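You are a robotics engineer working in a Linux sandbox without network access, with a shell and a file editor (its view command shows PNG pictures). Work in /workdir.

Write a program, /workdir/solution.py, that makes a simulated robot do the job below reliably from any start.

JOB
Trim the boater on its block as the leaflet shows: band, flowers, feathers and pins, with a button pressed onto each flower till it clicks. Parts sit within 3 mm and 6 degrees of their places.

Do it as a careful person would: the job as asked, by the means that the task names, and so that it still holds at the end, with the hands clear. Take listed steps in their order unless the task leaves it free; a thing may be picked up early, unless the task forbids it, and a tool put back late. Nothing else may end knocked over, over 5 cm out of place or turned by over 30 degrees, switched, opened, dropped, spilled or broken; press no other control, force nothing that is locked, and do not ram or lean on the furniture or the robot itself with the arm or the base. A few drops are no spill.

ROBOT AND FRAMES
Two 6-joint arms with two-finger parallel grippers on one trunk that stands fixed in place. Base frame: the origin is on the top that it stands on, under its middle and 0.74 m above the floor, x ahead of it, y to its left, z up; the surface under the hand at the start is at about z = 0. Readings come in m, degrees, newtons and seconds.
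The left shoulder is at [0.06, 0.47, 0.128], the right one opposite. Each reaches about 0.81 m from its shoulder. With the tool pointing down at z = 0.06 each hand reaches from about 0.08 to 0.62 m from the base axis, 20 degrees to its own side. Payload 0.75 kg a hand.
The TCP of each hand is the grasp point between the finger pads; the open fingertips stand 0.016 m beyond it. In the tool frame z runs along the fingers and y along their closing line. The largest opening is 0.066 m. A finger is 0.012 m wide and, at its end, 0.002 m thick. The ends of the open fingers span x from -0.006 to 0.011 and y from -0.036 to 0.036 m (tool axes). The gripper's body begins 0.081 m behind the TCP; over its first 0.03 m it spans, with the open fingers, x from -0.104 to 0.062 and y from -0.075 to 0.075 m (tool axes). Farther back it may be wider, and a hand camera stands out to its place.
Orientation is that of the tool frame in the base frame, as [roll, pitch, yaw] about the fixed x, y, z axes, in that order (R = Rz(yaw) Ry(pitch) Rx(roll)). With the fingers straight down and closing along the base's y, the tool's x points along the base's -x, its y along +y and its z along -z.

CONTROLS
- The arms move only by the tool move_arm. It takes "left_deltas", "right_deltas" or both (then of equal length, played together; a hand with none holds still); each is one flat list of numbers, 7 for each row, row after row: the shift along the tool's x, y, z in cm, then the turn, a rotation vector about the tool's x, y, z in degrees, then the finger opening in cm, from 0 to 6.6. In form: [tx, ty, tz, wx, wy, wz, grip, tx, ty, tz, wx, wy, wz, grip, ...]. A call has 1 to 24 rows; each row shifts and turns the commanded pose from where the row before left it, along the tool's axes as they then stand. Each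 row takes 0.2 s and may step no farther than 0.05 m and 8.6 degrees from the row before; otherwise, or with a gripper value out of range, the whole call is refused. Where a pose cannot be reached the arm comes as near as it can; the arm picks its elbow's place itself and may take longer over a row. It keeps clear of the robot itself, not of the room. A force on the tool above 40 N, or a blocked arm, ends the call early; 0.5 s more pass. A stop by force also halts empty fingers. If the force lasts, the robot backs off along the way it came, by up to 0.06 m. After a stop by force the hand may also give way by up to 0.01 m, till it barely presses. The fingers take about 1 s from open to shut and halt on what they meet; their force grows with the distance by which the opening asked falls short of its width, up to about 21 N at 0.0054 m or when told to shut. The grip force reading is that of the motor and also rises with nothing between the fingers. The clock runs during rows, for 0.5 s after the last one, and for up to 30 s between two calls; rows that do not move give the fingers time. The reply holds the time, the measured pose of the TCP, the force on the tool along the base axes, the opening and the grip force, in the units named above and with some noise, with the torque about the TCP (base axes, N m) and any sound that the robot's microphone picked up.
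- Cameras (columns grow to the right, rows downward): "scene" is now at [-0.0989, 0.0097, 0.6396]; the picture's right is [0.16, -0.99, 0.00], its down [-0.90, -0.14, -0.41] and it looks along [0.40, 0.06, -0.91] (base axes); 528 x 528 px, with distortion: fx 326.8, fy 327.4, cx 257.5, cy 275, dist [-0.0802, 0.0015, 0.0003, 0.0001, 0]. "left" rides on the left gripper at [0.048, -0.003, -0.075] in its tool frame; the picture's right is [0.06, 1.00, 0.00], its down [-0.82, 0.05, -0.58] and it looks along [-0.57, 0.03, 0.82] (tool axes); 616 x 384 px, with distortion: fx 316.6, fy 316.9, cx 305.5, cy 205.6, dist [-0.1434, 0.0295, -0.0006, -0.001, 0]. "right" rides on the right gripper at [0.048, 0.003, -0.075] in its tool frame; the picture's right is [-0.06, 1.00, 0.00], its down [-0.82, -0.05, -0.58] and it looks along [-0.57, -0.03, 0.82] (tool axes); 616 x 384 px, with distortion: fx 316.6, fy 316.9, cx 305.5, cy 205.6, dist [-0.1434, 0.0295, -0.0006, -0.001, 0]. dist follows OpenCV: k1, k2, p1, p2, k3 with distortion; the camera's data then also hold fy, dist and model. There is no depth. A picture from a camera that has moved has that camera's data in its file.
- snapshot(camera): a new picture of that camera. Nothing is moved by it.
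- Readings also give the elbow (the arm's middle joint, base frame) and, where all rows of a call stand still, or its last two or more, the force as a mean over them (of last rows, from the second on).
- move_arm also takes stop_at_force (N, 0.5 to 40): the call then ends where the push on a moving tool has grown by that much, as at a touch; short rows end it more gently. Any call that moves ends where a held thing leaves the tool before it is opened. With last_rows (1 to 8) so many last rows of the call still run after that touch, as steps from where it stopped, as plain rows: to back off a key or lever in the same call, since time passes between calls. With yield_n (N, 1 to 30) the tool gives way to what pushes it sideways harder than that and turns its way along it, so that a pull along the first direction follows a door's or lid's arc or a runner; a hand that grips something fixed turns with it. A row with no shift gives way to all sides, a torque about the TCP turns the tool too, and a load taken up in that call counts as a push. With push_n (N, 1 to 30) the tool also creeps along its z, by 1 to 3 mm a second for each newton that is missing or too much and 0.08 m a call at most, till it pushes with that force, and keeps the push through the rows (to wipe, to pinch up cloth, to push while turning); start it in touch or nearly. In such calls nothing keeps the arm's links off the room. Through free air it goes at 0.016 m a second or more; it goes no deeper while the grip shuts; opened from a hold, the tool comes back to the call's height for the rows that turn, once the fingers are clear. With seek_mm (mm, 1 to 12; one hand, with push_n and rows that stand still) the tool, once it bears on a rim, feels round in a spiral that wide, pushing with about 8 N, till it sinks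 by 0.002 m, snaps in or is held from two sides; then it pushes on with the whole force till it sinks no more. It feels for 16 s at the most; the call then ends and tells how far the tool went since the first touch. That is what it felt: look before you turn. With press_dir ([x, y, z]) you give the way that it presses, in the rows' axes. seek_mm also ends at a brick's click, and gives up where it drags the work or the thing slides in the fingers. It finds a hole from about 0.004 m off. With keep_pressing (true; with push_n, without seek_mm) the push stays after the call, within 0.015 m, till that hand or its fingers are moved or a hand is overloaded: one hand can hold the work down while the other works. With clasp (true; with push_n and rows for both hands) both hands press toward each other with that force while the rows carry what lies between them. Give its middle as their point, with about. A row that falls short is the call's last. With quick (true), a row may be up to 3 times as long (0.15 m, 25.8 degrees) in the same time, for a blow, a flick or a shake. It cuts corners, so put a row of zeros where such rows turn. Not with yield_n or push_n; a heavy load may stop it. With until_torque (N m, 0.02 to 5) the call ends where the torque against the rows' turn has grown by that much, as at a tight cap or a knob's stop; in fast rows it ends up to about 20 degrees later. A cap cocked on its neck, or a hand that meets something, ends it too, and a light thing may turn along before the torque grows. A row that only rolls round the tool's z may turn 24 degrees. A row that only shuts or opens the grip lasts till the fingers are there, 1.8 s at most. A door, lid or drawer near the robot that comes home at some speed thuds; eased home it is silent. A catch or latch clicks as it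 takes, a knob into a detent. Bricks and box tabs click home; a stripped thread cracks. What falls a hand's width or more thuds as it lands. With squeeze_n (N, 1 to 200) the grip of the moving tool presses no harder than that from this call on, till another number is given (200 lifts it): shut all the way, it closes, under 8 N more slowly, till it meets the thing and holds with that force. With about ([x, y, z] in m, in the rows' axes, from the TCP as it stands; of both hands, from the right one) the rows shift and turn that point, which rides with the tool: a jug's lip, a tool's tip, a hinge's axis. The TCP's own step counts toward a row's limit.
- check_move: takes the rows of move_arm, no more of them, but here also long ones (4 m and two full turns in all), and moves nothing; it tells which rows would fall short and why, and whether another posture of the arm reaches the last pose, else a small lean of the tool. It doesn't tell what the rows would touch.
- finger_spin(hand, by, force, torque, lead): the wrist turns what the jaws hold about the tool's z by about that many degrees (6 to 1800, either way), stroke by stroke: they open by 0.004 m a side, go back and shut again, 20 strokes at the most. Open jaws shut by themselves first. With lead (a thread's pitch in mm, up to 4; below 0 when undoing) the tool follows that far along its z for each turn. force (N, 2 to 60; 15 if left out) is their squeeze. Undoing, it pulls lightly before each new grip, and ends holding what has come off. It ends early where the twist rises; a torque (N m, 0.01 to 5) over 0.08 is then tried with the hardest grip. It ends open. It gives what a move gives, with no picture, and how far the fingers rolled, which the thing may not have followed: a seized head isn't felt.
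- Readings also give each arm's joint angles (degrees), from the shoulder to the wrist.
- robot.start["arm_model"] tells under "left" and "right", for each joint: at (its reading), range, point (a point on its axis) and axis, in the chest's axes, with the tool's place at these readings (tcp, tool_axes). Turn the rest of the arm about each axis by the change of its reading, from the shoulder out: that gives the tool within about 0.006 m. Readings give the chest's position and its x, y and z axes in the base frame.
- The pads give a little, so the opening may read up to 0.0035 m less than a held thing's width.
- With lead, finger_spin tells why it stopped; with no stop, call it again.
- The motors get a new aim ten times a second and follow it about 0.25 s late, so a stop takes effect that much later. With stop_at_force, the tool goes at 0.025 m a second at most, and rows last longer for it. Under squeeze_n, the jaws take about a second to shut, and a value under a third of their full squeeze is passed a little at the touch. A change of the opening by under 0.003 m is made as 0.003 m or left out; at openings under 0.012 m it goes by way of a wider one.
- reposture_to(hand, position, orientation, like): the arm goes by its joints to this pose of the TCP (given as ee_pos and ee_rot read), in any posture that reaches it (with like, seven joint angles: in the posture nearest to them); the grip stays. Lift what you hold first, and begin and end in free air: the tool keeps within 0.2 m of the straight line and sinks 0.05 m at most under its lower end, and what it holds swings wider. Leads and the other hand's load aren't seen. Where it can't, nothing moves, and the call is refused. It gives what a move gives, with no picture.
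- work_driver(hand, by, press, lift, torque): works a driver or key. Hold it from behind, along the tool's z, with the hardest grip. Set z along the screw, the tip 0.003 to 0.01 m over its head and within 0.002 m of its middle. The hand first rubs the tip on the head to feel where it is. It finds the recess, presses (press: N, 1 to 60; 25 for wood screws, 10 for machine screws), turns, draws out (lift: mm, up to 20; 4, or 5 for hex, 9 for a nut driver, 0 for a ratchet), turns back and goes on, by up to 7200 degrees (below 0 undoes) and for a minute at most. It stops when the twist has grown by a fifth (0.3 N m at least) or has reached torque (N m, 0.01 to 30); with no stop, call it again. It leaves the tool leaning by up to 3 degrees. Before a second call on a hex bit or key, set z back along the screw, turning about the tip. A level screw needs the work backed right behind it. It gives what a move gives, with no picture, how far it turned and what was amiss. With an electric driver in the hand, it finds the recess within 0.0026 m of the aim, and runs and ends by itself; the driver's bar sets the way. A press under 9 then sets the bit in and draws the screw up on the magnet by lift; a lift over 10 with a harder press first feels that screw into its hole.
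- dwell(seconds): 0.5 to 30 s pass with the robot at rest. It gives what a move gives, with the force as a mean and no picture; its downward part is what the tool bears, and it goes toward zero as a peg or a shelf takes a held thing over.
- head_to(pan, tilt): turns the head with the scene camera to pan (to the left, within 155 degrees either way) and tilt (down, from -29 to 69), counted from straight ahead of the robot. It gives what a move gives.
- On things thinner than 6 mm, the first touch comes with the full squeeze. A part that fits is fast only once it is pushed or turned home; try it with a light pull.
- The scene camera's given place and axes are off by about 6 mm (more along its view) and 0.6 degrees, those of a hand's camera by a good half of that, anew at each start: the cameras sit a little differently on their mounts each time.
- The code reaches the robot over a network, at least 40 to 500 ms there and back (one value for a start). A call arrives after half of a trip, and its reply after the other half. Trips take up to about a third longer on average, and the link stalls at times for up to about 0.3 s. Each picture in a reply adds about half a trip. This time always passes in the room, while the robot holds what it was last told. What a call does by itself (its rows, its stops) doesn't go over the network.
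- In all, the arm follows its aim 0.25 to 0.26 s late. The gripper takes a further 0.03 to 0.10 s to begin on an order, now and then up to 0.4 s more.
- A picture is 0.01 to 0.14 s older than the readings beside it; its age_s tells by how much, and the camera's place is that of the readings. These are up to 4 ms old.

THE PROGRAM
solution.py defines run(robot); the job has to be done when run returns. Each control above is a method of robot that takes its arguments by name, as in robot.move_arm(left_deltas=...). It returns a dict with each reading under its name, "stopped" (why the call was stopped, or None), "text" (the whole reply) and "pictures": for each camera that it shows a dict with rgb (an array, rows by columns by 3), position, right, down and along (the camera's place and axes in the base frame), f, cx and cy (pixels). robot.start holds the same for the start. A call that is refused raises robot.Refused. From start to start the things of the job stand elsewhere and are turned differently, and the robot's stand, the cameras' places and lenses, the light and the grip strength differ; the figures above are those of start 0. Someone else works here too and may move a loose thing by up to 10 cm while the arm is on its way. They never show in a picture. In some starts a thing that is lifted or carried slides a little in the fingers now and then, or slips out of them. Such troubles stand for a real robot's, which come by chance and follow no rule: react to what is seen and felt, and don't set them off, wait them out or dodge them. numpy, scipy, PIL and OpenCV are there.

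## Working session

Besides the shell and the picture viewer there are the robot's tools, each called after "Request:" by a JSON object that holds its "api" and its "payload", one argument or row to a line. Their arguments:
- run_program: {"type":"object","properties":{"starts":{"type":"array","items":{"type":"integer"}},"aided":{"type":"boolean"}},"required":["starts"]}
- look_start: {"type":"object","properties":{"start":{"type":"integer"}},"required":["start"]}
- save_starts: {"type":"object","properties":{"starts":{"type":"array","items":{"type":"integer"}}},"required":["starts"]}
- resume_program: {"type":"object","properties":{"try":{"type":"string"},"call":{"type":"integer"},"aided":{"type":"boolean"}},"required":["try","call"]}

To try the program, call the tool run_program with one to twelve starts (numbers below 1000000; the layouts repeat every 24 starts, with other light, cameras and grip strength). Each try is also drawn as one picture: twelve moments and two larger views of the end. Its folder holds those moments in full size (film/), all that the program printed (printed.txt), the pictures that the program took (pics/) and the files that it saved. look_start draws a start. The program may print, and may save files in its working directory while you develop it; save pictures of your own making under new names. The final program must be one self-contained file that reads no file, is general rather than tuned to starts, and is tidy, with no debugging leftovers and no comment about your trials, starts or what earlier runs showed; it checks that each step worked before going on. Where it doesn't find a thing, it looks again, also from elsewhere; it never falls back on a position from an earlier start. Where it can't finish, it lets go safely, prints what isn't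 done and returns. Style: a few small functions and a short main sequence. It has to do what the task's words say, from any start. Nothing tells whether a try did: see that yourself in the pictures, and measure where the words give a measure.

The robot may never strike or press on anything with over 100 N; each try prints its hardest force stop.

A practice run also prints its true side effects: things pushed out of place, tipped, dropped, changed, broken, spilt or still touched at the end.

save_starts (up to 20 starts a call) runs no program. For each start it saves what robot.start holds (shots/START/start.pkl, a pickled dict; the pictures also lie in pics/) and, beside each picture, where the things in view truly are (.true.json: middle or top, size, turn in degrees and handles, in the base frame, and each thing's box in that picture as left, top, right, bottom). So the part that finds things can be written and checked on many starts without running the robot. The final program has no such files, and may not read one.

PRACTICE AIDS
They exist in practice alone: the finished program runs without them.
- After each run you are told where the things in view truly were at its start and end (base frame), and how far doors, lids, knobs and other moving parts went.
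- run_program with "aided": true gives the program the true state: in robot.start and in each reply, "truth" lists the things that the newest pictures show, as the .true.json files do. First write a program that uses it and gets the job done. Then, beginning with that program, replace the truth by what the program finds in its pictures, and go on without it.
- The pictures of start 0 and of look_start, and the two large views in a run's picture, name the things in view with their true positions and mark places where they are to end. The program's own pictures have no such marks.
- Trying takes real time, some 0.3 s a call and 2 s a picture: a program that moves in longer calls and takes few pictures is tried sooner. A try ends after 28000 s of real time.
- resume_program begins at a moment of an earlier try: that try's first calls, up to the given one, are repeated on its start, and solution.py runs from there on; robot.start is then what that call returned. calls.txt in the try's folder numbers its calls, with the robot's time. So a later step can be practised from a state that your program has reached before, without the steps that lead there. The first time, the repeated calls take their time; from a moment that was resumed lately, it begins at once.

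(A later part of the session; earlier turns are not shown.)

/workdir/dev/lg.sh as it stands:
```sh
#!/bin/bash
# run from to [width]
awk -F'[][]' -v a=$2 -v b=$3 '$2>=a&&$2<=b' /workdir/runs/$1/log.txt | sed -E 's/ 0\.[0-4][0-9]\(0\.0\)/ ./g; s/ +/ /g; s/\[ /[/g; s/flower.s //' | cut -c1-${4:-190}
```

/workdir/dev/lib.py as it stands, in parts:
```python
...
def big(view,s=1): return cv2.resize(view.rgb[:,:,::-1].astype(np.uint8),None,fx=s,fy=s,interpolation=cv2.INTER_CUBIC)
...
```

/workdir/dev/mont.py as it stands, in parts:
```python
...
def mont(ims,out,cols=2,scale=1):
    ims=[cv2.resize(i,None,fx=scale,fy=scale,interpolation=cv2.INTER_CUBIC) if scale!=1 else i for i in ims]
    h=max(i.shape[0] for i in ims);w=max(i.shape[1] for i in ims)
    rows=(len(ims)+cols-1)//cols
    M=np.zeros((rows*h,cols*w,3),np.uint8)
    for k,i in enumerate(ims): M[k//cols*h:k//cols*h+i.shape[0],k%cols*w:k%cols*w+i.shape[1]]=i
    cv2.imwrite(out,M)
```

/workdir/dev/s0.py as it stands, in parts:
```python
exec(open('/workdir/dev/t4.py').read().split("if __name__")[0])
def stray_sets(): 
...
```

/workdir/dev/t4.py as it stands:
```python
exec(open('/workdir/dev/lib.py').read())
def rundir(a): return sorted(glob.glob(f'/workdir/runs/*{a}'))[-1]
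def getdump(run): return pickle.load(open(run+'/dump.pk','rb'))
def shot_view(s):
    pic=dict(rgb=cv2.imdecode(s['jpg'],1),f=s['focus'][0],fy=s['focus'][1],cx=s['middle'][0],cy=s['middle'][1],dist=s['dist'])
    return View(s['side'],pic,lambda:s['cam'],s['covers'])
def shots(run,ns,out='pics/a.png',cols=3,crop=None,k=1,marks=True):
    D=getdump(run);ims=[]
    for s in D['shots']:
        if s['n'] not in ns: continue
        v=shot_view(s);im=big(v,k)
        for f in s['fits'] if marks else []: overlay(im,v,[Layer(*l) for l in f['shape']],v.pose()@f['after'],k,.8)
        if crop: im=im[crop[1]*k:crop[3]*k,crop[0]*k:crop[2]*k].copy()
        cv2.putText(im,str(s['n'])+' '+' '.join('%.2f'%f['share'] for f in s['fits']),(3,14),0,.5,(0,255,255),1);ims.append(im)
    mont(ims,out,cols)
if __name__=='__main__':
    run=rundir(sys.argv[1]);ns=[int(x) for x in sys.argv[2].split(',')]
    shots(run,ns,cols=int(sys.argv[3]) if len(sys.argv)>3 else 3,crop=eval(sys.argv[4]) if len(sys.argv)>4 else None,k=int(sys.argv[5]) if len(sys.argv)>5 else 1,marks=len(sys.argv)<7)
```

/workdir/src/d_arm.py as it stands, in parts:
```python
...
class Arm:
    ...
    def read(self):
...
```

Request:
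{"api": "run_program", "payload": {
  "starts": [210,211,212,213,214,215,216,217],
  "aided": true
}}

```text
start 210: the program ran to its end; ended at 637 s after 210 calls; force stops 0; side effects: none; picture: runs/034_start210/film.png
truly, at the start (base frame, m): navy hat band middle [0.247, 0.316, 0.013], turned 76.0 degrees; green feather middle [0.432, 0.385, 0.07], turned -90.0 degrees; pearl hat pin middle [0.43, 0.285, 0.038], turned -90.0 degrees; purple feather middle [0.432, 0.335, 0.07], turned -90.0 degrees; pearl hat pin middle [0.43, 0.235, 0.038], turned -90.0 degrees; red felt flower middle [0.256, -0.173, 0.006], turned -156.0 degrees; yellow felt flower middle [0.343, -0.306, 0.006], turned -102.0 degrees; pink felt flower middle [0.125, 0.005, 0.006], turned -105.0 degrees; blue felt flower middle [0.24, -0.268, 0.006], turned -50.0 degrees; gilt press button middle [0.339, -0.237, 0.007], turned -164.0 degrees; gilt press button middle [0.435, -0.15, 0.007], turned -95.0 degrees; gilt press button middle [0.403, -0.307, 0.007], turned -8.0 degrees; gilt press button middle [0.066, -0.133, 0.007], turned 92.0 degrees; plain boater middle [0.342, 0.02, 0.055], turned -90.0 degrees; feather holder middle [0.43, 0.31, 0.014], turned -90.0 degrees; leaflet middle [0.594, -0.143, 0.133], turned -89.0 degrees
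truly, at the end (base frame, m): navy hat band middle [0.381, 0.035, 0.079], turned -38.0 degrees; green feather middle [0.432, 0.385, 0.07], turned -90.0 degrees; pearl hat pin middle [0.43, 0.285, 0.038], turned -90.0 degrees; purple feather middle [0.432, 0.335, 0.07], turned -90.0 degrees; pearl hat pin middle [0.43, 0.235, 0.038], turned -90.0 degrees; red felt flower middle [0.256, -0.173, 0.006], turned -156.0 degrees; yellow felt flower middle [0.343, -0.306, 0.006], turned -102.0 degrees; pink felt flower middle [0.125, 0.005, 0.006], turned -105.0 degrees; blue felt flower middle [0.24, -0.268, 0.006], turned -50.0 degrees; gilt press button middle [0.339, -0.237, 0.007], turned -164.0 degrees; gilt press button middle [0.435, -0.15, 0.007], turned -95.0 degrees; gilt press button middle [0.403, -0.307, 0.007], turned -8.0 degrees; gilt press button middle [0.066, -0.133, 0.007], turned 92.0 degrees; long brim piece middle [0.34, -0.47, 0.012], turned 0.0 degrees; short brim piece middle [0.34, -0.55, 0.012], turned 90.0 degrees; short brim piece middle [0.34, -0.39, 0.012], turned 90.0 degrees
[38] SPILT band; trying again
[64] the band is not where it was; trying again
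[88] the band is not where it was; trying again
[112] the band is not where it was; trying again
[136] the band is not where it was; trying again
[160] the band is not where it was; trying again
[184] the band is not where it was; trying again
[208] the band is not where it was; trying again
[208] FAILED band
[210] hat yaw 2 | bba 39,19,41 y50 t36 BAD
[210] calls 210 pictures 82 time 636.7 cpu 210 MB 189

start 211: the program ran to its end; ended at 247 s after 97 calls; force stops 0; side effects: none; picture: runs/034_start211/film.png
truly, at the start (base frame, m): navy hat band middle [0.275, 0.395, 0.013], turned -70.0 degrees; green feather middle [0.433, 0.386, 0.07], turned -90.0 degrees; pearl hat pin middle [0.431, 0.286, 0.038], turned -90.0 degrees; purple feather middle [0.433, 0.336, 0.07], turned -90.0 degrees; pearl hat pin middle [0.431, 0.236, 0.038], turned -90.0 degrees; red felt flower middle [0.045, -0.115, 0.006], turned 106.0 degrees; yellow felt flower middle [0.429, -0.132, 0.006], turned -88.0 degrees; pink felt flower middle [0.102, -0.251, 0.006], turned 29.0 degrees; blue felt flower middle [0.282, -0.175, 0.006], turned -7.0 degrees; gilt press button middle [0.193, 0.015, 0.007], turned -53.0 degrees; gilt press button middle [0.39, -0.234, 0.007], turned -68.0 degrees; gilt press button middle [0.336, -0.29, 0.007], turned -115.0 degrees; gilt press button middle [0.433, -0.284, 0.007], turned 1.0 degrees; plain boater middle [0.342, 0.02, 0.055], turned -90.0 degrees; feather holder middle [0.431, 0.311, 0.014], turned -90.0 degrees; leaflet middle [0.576, 0.31, 0.133], turned 90.0 degrees
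truly, at the end (base frame, m): navy hat band middle [0.336, 0.146, 0.065], turned -88.0 degrees; green feather middle [0.433, 0.386, 0.07], turned -90.0 degrees; pearl hat pin middle [0.431, 0.286, 0.038], turned -90.0 degrees; purple feather middle [0.433, 0.336, 0.07], turned -90.0 degrees; pearl hat pin middle [0.431, 0.236, 0.038], turned -90.0 degrees; red felt flower middle [0.045, -0.115, 0.006], turned 106.0 degrees; yellow felt flower middle [0.429, -0.132, 0.006], turned -88.0 degrees; pink felt flower middle [0.102, -0.251, 0.006], turned 29.0 degrees; blue felt flower middle [0.282, -0.175, 0.006], turned -7.0 degrees; gilt press button middle [0.193, 0.015, 0.007], turned -53.0 degrees; gilt press button middle [0.39, -0.234, 0.007], turned -68.0 degrees; gilt press button middle [0.336, -0.29, 0.007], turned -115.0 degrees; gilt press button middle [0.433, -0.284, 0.007], turned 1.0 degrees; long brim piece middle [0.34, -0.47, 0.012], turned 0.0 degrees; short brim piece middle [0.34, -0.55, 0.012], turned 90.0 degrees; short brim piece middle [0.34, -0.39, 0.012], turned 90.0 degrees
[37] SPILT band; trying again
[47] the band is not where it was; trying again
[55] the band is not where it was; trying again
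[63] the band is not where it was; trying again
[71] the band is not where it was; trying again
[79] the band is not where it was; trying again
[87] the band is not where it was; trying again
[95] the band is not where it was; trying again
[95] FAILED band
[97] hat yaw 3 | bba -6,130,27 y-1 t31 BAD
[97] calls 97 pictures 40 time 246.8 cpu 81 MB 179

start 212: the program ran to its end; ended at 293 s after 98 calls; force stops 0; side effects: none; picture: runs/034_start212/film.png
truly, at the start (base frame, m): navy hat band middle [0.241, 0.274, 0.013], turned -12.0 degrees; green feather middle [0.424, 0.376, 0.07], turned -89.0 degrees; pearl hat pin middle [0.425, 0.276, 0.038], turned -89.0 degrees; purple feather middle [0.425, 0.326, 0.07], turned -89.0 degrees; pearl hat pin middle [0.426, 0.226, 0.038], turned -89.0 degrees; red felt flower middle [0.143, -0.329, 0.006], turned -114.0 degrees; yellow felt flower middle [0.157, -0.194, 0.006], turned 146.0 degrees; pink felt flower middle [0.151, 0.098, 0.006], turned -102.0 degrees; blue felt flower middle [0.323, -0.197, 0.006], turned -173.0 degrees; gilt press button middle [0.191, -0.066, 0.007], turned -37.0 degrees; gilt press button middle [0.151, -0.103, 0.007], turned -23.0 degrees; gilt press button middle [0.352, -0.127, 0.007], turned 0.0 degrees; gilt press button middle [0.336, -0.254, 0.007], turned -59.0 degrees; plain boater middle [0.342, 0.02, 0.055], turned -90.0 degrees; feather holder middle [0.424, 0.301, 0.014], turned -89.0 degrees; leaflet middle [0.59, -0.18, 0.133], turned -88.0 degrees
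truly, at the end (base frame, m): navy hat band middle [0.309, 0.069, 0.082], turned -38.0 degrees; green feather middle [0.424, 0.376, 0.07], turned -89.0 degrees; pearl hat pin middle [0.425, 0.276, 0.038], turned -89.0 degrees; purple feather middle [0.425, 0.326, 0.07], turned -89.0 degrees; pearl hat pin middle [0.426, 0.226, 0.038], turned -89.0 degrees; red felt flower middle [0.143, -0.329, 0.006], turned -114.0 degrees; yellow felt flower middle [0.157, -0.194, 0.006], turned 146.0 degrees; pink felt flower middle [0.151, 0.098, 0.006], turned -102.0 degrees; blue felt flower middle [0.323, -0.197, 0.006], turned -173.0 degrees; gilt press button middle [0.191, -0.066, 0.007], turned -37.0 degrees; gilt press button middle [0.151, -0.103, 0.007], turned -23.0 degrees; gilt press button middle [0.352, -0.127, 0.007], turned 0.0 degrees; gilt press button middle [0.336, -0.254, 0.007], turned -59.0 degrees; long brim piece middle [0.34, -0.47, 0.012], turned 0.0 degrees; short brim piece middle [0.34, -0.55, 0.012], turned 90.0 degrees; short brim piece middle [0.34, -0.39, 0.012], turned 90.0 degrees
[38] SPILT band; trying again
[48] the band is not where it was; trying again
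[56] the band is not where it was; trying again
[64] the band is not where it was; trying again
[72] the band is not where it was; trying again
[80] the band is not where it was; trying again
[88] the band is not where it was; trying again
[96] the band is not where it was; trying again
[96] FAILED band
[98] hat yaw 0 | bba -33,53,44 y52 t31 BAD
[98] calls 98 pictures 40 time 292.2 cpu 82 MB 179

start 213: the program ran to its end; ended at 321 s after 99 calls; force stops 0; side effects: none; picture: runs/034_start213/film.png
truly, at the start (base frame, m): navy hat band middle [0.218, 0.327, 0.013], turned 83.0 degrees; green feather middle [0.378, 0.418, 0.07], turned -83.0 degrees; pearl hat pin middle [0.389, 0.319, 0.038], turned -83.0 degrees; purple feather middle [0.385, 0.369, 0.07], turned -83.0 degrees; pearl hat pin middle [0.396, 0.269, 0.038], turned -83.0 degrees; red felt flower middle [0.134, -0.141, 0.006], turned -150.0 degrees; yellow felt flower middle [0.38, -0.128, 0.006], turned -25.0 degrees; pink felt flower middle [0.142, -0.034, 0.006], turned -33.0 degrees; blue felt flower middle [0.22, -0.208, 0.006], turned 90.0 degrees; gilt press button middle [0.407, 0.183, 0.007], turned 108.0 degrees; gilt press button middle [0.288, -0.215, 0.007], turned 18.0 degrees; gilt press button middle [0.41, -0.322, 0.007], turned 157.0 degrees; gilt press button middle [0.175, -0.256, 0.007], turned 90.0 degrees; plain boater middle [0.342, 0.02, 0.055], turned -90.0 degrees; feather holder middle [0.386, 0.344, 0.014], turned -83.0 degrees; leaflet middle [0.576, 0.31, 0.133], turned 90.0 degrees
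truly, at the end (base frame, m): navy hat band middle [0.255, 0.074, 0.069], turned -44.0 degrees; green feather middle [0.378, 0.418, 0.07], turned -83.0 degrees; pearl hat pin middle [0.389, 0.319, 0.038], turned -83.0 degrees; purple feather middle [0.385, 0.369, 0.07], turned -83.0 degrees; pearl hat pin middle [0.396, 0.269, 0.038], turned -83.0 degrees; red felt flower middle [0.134, -0.141, 0.006], turned -150.0 degrees; yellow felt flower middle [0.38, -0.128, 0.006], turned -25.0 degrees; pink felt flower middle [0.142, -0.034, 0.006], turned -33.0 degrees; blue felt flower middle [0.22, -0.208, 0.006], turned 90.0 degrees; gilt press button middle [0.407, 0.183, 0.007], turned 108.0 degrees; gilt press button middle [0.288, -0.215, 0.007], turned 18.0 degrees; gilt press button middle [0.41, -0.322, 0.007], turned 157.0 degrees; gilt press button middle [0.175, -0.256, 0.007], turned 90.0 degrees; long brim piece middle [0.34, -0.47, 0.012], turned 0.0 degrees; short brim piece middle [0.34, -0.55, 0.012], turned 90.0 degrees; short brim piece middle [0.34, -0.39, 0.012], turned 90.0 degrees
[39] SPILT band; trying again
[49] the band is not where it was; trying again
[57] the band is not where it was; trying again
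[65] the band is not where it was; trying again
[73] the band is not where it was; trying again
[81] the band is not where it was; trying again
[89] the band is not where it was; trying again
[97] the band is not where it was; trying again
[97] FAILED band
[99] hat yaw 0 | bba -87,58,31 y46 t33 BAD
[99] calls 99 pictures 40 time 320.5 cpu 83 MB 180

start 214: the program ran to its end; ended at 390 s after 121 calls; force stops 0; side effects: none; picture: runs/034_start214/film.png
truly, at the start (base frame, m): navy hat band middle [0.136, 0.235, 0.013], turned 175.0 degrees; green feather middle [0.382, 0.335, 0.07], turned -90.0 degrees; pearl hat pin middle [0.38, 0.235, 0.038], turned -90.0 degrees; purple feather middle [0.382, 0.285, 0.07], turned -90.0 degrees; pearl hat pin middle [0.38, 0.185, 0.038], turned -90.0 degrees; red felt flower middle [0.105, -0.079, 0.006], turned -92.0 degrees; yellow felt flower middle [0.374, -0.165, 0.006], turned 110.0 degrees; pink felt flower middle [0.038, -0.245, 0.006], turned -173.0 degrees; blue felt flower middle [0.312, -0.299, 0.006], turned 22.0 degrees; gilt press button middle [0.216, -0.164, 0.007], turned -122.0 degrees; gilt press button middle [0.3, -0.195, 0.007], turned -172.0 degrees; gilt press button middle [0.05, -0.144, 0.007], turned -75.0 degrees; gilt press button middle [0.112, -0.2, 0.007], turned 121.0 degrees; plain boater middle [0.292, -0.03, 0.055], turned -90.0 degrees; leaflet middle [0.552, -0.191, 0.133], turned -90.0 degrees; feather holder middle [0.38, 0.26, 0.014], turned -90.0 degrees
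truly, at the end (base frame, m): navy hat band middle [0.238, -0.017, 0.083], turned -57.0 degrees; green feather middle [0.382, 0.335, 0.07], turned -90.0 degrees; pearl hat pin middle [0.38, 0.235, 0.038], turned -90.0 degrees; purple feather middle [0.382, 0.285, 0.07], turned -90.0 degrees; pearl hat pin middle [0.38, 0.185, 0.038], turned -90.0 degrees; red felt flower middle [0.105, -0.079, 0.006], turned -92.0 degrees; yellow felt flower middle [0.374, -0.165, 0.006], turned 110.0 degrees; pink felt flower middle [0.038, -0.245, 0.006], turned -173.0 degrees; blue felt flower middle [0.312, -0.299, 0.006], turned 22.0 degrees; gilt press button middle [0.216, -0.164, 0.007], turned -122.0 degrees; gilt press button middle [0.3, -0.195, 0.007], turned -172.0 degrees; gilt press button middle [0.05, -0.144, 0.007], turned -75.0 degrees; gilt press button middle [0.112, -0.2, 0.007], turned 121.0 degrees; long brim piece middle [0.29, -0.52, 0.012], turned 0.0 degrees; short brim piece middle [0.29, -0.44, 0.012], turned 90.0 degrees; short brim piece middle [0.29, -0.6, 0.012], turned 90.0 degrees
[40] SPILT band; trying again
[52] there is no way to take the band; trying again
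[63] the band is not where it was; trying again
[74] the band is not where it was; trying again
[85] the band is not where it was; trying again
[96] the band is not where it was; trying again
[107] the band is not where it was; trying again
[118] the band is not where it was; trying again
[118] FAILED band
[121] hat yaw 0 | bba -54,17,45 y33 t33 BAD
[121] calls 121 pictures 40 time 389.1 cpu 121 MB 181

start 215: the program ran to its end; ended at 316 s after 111 calls; force stops 0; side effects: none; picture: runs/034_start215/film.png
truly, at the start (base frame, m): navy hat band middle [0.148, 0.288, 0.013], turned -141.0 degrees; green feather middle [0.379, 0.316, 0.07], turned -88.0 degrees; pearl hat pin middle [0.381, 0.216, 0.038], turned -88.0 degrees; purple feather middle [0.381, 0.266, 0.07], turned -88.0 degrees; pearl hat pin middle [0.383, 0.166, 0.038], turned -88.0 degrees; red felt flower middle [0.09, -0.173, 0.006], turned 86.0 degrees; yellow felt flower middle [0.367, -0.267, 0.006], turned -63.0 degrees; pink felt flower middle [0.389, -0.362, 0.006], turned -158.0 degrees; blue felt flower middle [0.193, -0.227, 0.006], turned -44.0 degrees; gilt press button middle [0.091, 0.042, 0.007], turned -12.0 degrees; gilt press button middle [0.266, -0.187, 0.007], turned 145.0 degrees; gilt press button middle [0.051, -0.283, 0.007], turned 18.0 degrees; gilt press button middle [0.368, -0.193, 0.007], turned 78.0 degrees; plain boater middle [0.292, -0.03, 0.055], turned -90.0 degrees; feather holder middle [0.38, 0.241, 0.014], turned -88.0 degrees; leaflet middle [0.542, -0.19, 0.133], turned -88.0 degrees
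truly, at the end (base frame, m): navy hat band middle [0.254, 0.021, 0.081], turned -23.0 degrees; green feather middle [0.379, 0.316, 0.07], turned -88.0 degrees; pearl hat pin middle [0.381, 0.216, 0.038], turned -88.0 degrees; purple feather middle [0.381, 0.266, 0.07], turned -88.0 degrees; pearl hat pin middle [0.383, 0.166, 0.038], turned -88.0 degrees; red felt flower middle [0.09, -0.173, 0.006], turned 86.0 degrees; yellow felt flower middle [0.367, -0.267, 0.006], turned -63.0 degrees; pink felt flower middle [0.389, -0.362, 0.006], turned -158.0 degrees; blue felt flower middle [0.193, -0.227, 0.006], turned -44.0 degrees; gilt press button middle [0.091, 0.042, 0.007], turned -12.0 degrees; gilt press button middle [0.266, -0.187, 0.007], turned 145.0 degrees; gilt press button middle [0.051, -0.283, 0.007], turned 18.0 degrees; gilt press button middle [0.368, -0.193, 0.007], turned 78.0 degrees; long brim piece middle [0.29, -0.52, 0.012], turned 0.0 degrees; short brim piece middle [0.29, -0.44, 0.012], turned 90.0 degrees; short brim piece middle [0.29, -0.6, 0.012], turned 90.0 degrees
[39] SPILT band; trying again
[51] the band is not where it was; trying again
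[61] the band is not where it was; trying again
[71] the band is not where it was; trying again
[81] the band is not where it was; trying again
[90] the band is not where it was; trying again
[100] the band is not where it was; trying again
[109] the band is not where it was; trying again
[109] FAILED band
[111] hat yaw 0 | bba -38,55,43 y67 t31 BAD
[111] calls 111 pictures 40 time 315.5 cpu 83 MB 179

start 216: the program ran to its end; ended at 503 s after 124 calls; force stops 0; side effects: none; picture: runs/034_start216/film.png
truly, at the start (base frame, m): navy hat band middle [0.162, 0.279, 0.013], turned -178.0 degrees; green feather middle [0.352, 0.391, 0.07], turned -83.0 degrees; pearl hat pin middle [0.362, 0.292, 0.038], turned -83.0 degrees; purple feather middle [0.358, 0.341, 0.07], turned -83.0 degrees; pearl hat pin middle [0.368, 0.242, 0.038], turned -83.0 degrees; red felt flower middle [0.157, -0.089, 0.006], turned -156.0 degrees; yellow felt flower middle [0.096, 0.114, 0.006], turned -107.0 degrees; pink felt flower middle [0.046, -0.182, 0.006], turned -106.0 degrees; blue felt flower middle [0.196, -0.249, 0.006], turned 85.0 degrees; gilt press button middle [0.227, -0.194, 0.007], turned 107.0 degrees; gilt press button middle [0.267, -0.234, 0.007], turned -24.0 degrees; gilt press button middle [0.379, -0.23, 0.007], turned 63.0 degrees; gilt press button middle [0.291, -0.19, 0.007], turned 103.0 degrees; plain boater middle [0.292, 0.02, 0.055], turned -90.0 degrees; leaflet middle [0.537, -0.153, 0.133], turned -92.0 degrees; feather holder middle [0.359, 0.316, 0.014], turned -83.0 degrees
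truly, at the end (base frame, m): navy hat band middle [0.174, -0.067, 0.03], turned -40.0 degrees; green feather middle [0.352, 0.391, 0.07], turned -83.0 degrees; pearl hat pin middle [0.362, 0.292, 0.038], turned -83.0 degrees; purple feather middle [0.358, 0.341, 0.07], turned -83.0 degrees; pearl hat pin middle [0.368, 0.242, 0.038], turned -83.0 degrees; red felt flower middle [0.121, -0.145, 0.006], turned -145.0 degrees; yellow felt flower middle [0.096, 0.114, 0.006], turned -107.0 degrees; pink felt flower middle [0.046, -0.182, 0.006], turned -106.0 degrees; blue felt flower middle [0.196, -0.249, 0.006], turned 85.0 degrees; gilt press button middle [0.227, -0.194, 0.007], turned 107.0 degrees; gilt press button middle [0.267, -0.234, 0.007], turned -24.0 degrees; gilt press button middle [0.379, -0.23, 0.007], turned 63.0 degrees; gilt press button middle [0.291, -0.19, 0.007], turned 103.0 degrees; long brim piece middle [0.29, -0.47, 0.012], turned 0.0 degrees; short brim piece middle [0.29, -0.55, 0.012], turned 90.0 degrees; short brim piece middle [0.29, -0.39, 0.012], turned 90.0 degrees
[40] SPILT band; trying again
[52] the band is not where it was; trying again
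[62] the band is not where it was; trying again
[72] there is no way to take the band; trying again
[84] the band is not where it was; trying again
[95] the band is not where it was; trying again
[106] the band is not where it was; trying again
[119] the band is not where it was; trying again
[119] FAILED band
[124] hat yaw -2 | bba -118,-83,-8 y52 t13 BAD
[124] calls 124 pictures 40 time 502.5 cpu 283 MB 181

start 217: the program ran to its end; ended at 533 s after 136 calls; force stops 0; side effects: none; picture: runs/034_start217/film.png
truly, at the start (base frame, m): navy hat band middle [0.148, 0.227, 0.013], turned 2.0 degrees; green feather middle [0.37, 0.34, 0.07], turned -89.0 degrees; pearl hat pin middle [0.369, 0.24, 0.038], turned -89.0 degrees; purple feather middle [0.37, 0.29, 0.07], turned -89.0 degrees; pearl hat pin middle [0.37, 0.19, 0.038], turned -89.0 degrees; red felt flower middle [0.105, -0.049, 0.006], turned -14.0 degrees; yellow felt flower middle [0.055, -0.249, 0.006], turned 1.0 degrees; pink felt flower middle [0.393, -0.163, 0.006], turned -178.0 degrees; blue felt flower middle [0.3, -0.285, 0.006], turned -97.0 degrees; gilt press button middle [0.301, -0.21, 0.007], turned 34.0 degrees; gilt press button middle [0.239, -0.276, 0.007], turned -28.0 degrees; gilt press button middle [0.206, -0.223, 0.007], turned 82.0 degrees; gilt press button middle [0.046, -0.162, 0.007], turned 157.0 degrees; plain boater middle [0.292, -0.03, 0.055], turned -90.0 degrees; feather holder middle [0.369, 0.265, 0.014], turned -89.0 degrees; leaflet middle [0.532, -0.215, 0.133], turned -90.0 degrees
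truly, at the end (base frame, m): navy hat band middle [0.283, -0.072, 0.077], turned -49.0 degrees; green feather middle [0.37, 0.34, 0.07], turned -89.0 degrees; pearl hat pin middle [0.369, 0.24, 0.038], turned -89.0 degrees; purple feather middle [0.37, 0.29, 0.07], turned -89.0 degrees; pearl hat pin middle [0.37, 0.19, 0.038], turned -89.0 degrees; red felt flower middle [0.105, -0.049, 0.006], turned -14.0 degrees; yellow felt flower middle [0.055, -0.249, 0.006], turned 1.0 degrees; pink felt flower middle [0.393, -0.163, 0.006], turned -178.0 degrees; blue felt flower middle [0.3, -0.285, 0.006], turned -97.0 degrees; gilt press button middle [0.301, -0.21, 0.007], turned 34.0 degrees; gilt press button middle [0.239, -0.276, 0.007], turned -28.0 degrees; gilt press button middle [0.206, -0.223, 0.007], turned 82.0 degrees; gilt press button middle [0.046, -0.162, 0.007], turned 157.0 degrees; long brim piece middle [0.29, -0.52, 0.012], turned 0.0 degrees; short brim piece middle [0.29, -0.44, 0.012], turned 90.0 degrees; short brim piece middle [0.29, -0.6, 0.012], turned 90.0 degrees
[37] SPILT band; trying again
[51] there is no way to take the band; trying again
[74] the band is not where it was; trying again
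[85] the band is not where it was; trying again
[97] the band is not where it was; trying again
[109] the band is not where it was; trying again
[121] the band is not where it was; trying again
[133] the band is not where it was; trying again
[133] FAILED band
[136] hat yaw 0 | bba -9,-38,39 y41 t32 BAD
[136] calls 136 pictures 51 time 532.9 cpu 330 MB 181
```

```bash
cd /workdir; for s in 210 211 212 213 214 215 216 217; do echo == $s; dev/lg.sh 034_start$s 36 66 150 | grep -v -E "survey|hold|PRINT SPILT|!!" | head -6; done; python3 - <<'P'
exec(open('dev/t4.py').read().split("if __name__")[0])
ims=[]
for s in (211,212,214,216):
    run=rundir(f'034_start{s}');n=[int(l[1:l.index(']')]) for l in open(run+'/log.txt') if 'patch 3' in l][0]
    for x in [x for x in getdump(run)['shots'] if x['n']<=n][-3:]: ims.append(cv2.resize(big(shot_view(x)),None,fx=.8,fy=.8,interpolation=cv2.INTER_AREA))
mont(ims,'pics/a.png',3)
P
```

```text
== 210
[42] patch 1 None
[44] patch 1 None
[46] patch 1 None
[48] patch 1 None
[51] patch 1 None
[55] patch 1 None
== 211
[41] patch 1 [408. 70. 25.]
[47] patch 3 None
[47] PRINT the band is not where it was; trying again
[49] patch 1 [410. 70. 25.]
[55] patch 3 None
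[55] PRINT the band is not where it was; trying again
== 212
[42] patch 1 [468. 36. 25.]
[48] patch 3 None
[48] PRINT the band is not where it was; trying again
[50] patch 1 [468. 36. 25.]
[56] patch 3 None
[56] PRINT the band is not where it was; trying again
== 213
[43] patch 1 [388. 20. 25.]
[49] patch 3 None
[49] PRINT the band is not where it was; trying again
[51] patch 1 [388. 20. 25.]
[57] patch 3 None
[57] PRINT the band is not where it was; trying again
== 214
[45] patch 1 [330. -104. 25.]
[52] patch 3 [334. -200. 85.]
[52] recognised 0.67 [332.7 -84.4 51.4] tilt 13
[52] EXAMINED band [332.7 -84.4 51.4] yaw -81.6 tilt 13.9 TRUE [238. -17. 83.] -57.0 33
[52] PRINT there is no way to take the band; trying again
[56] patch 1 [334. -118. 25.]
== 215
[44] patch 1 [386. -20. 25.]
[51] patch 3 None
[51] PRINT the band is not where it was; trying again
[54] patch 1 [386. -20. 25.]
[61] patch 3 None
[61] PRINT the band is not where it was; trying again
== 216
[45] patch 1 [288. -98. 25.]
[52] patch 3 [302. -152. 40.]
[52] recognised 0.52 [325.7 -47.2 43.8] tilt 20
[52] PRINT the band is not where it was; trying again
[55] patch 1 [288. -96. 25.]
[62] patch 3 [296. -144. 45.]
== 217
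[42] patch 1 None
[44] patch 1 [360. -158. 25.]
[51] patch 3 [374. -192. 5.]
[51] recognised 0.62 [386.7 -101.6 24.4] tilt 27
[51] EXAMINED band [386.7 -101.6 24.4] yaw -98.0 tilt 27.4 TRUE [283. -72. 77.] -49.0 32
[51] PRINT there is no way to take the band; trying again
```

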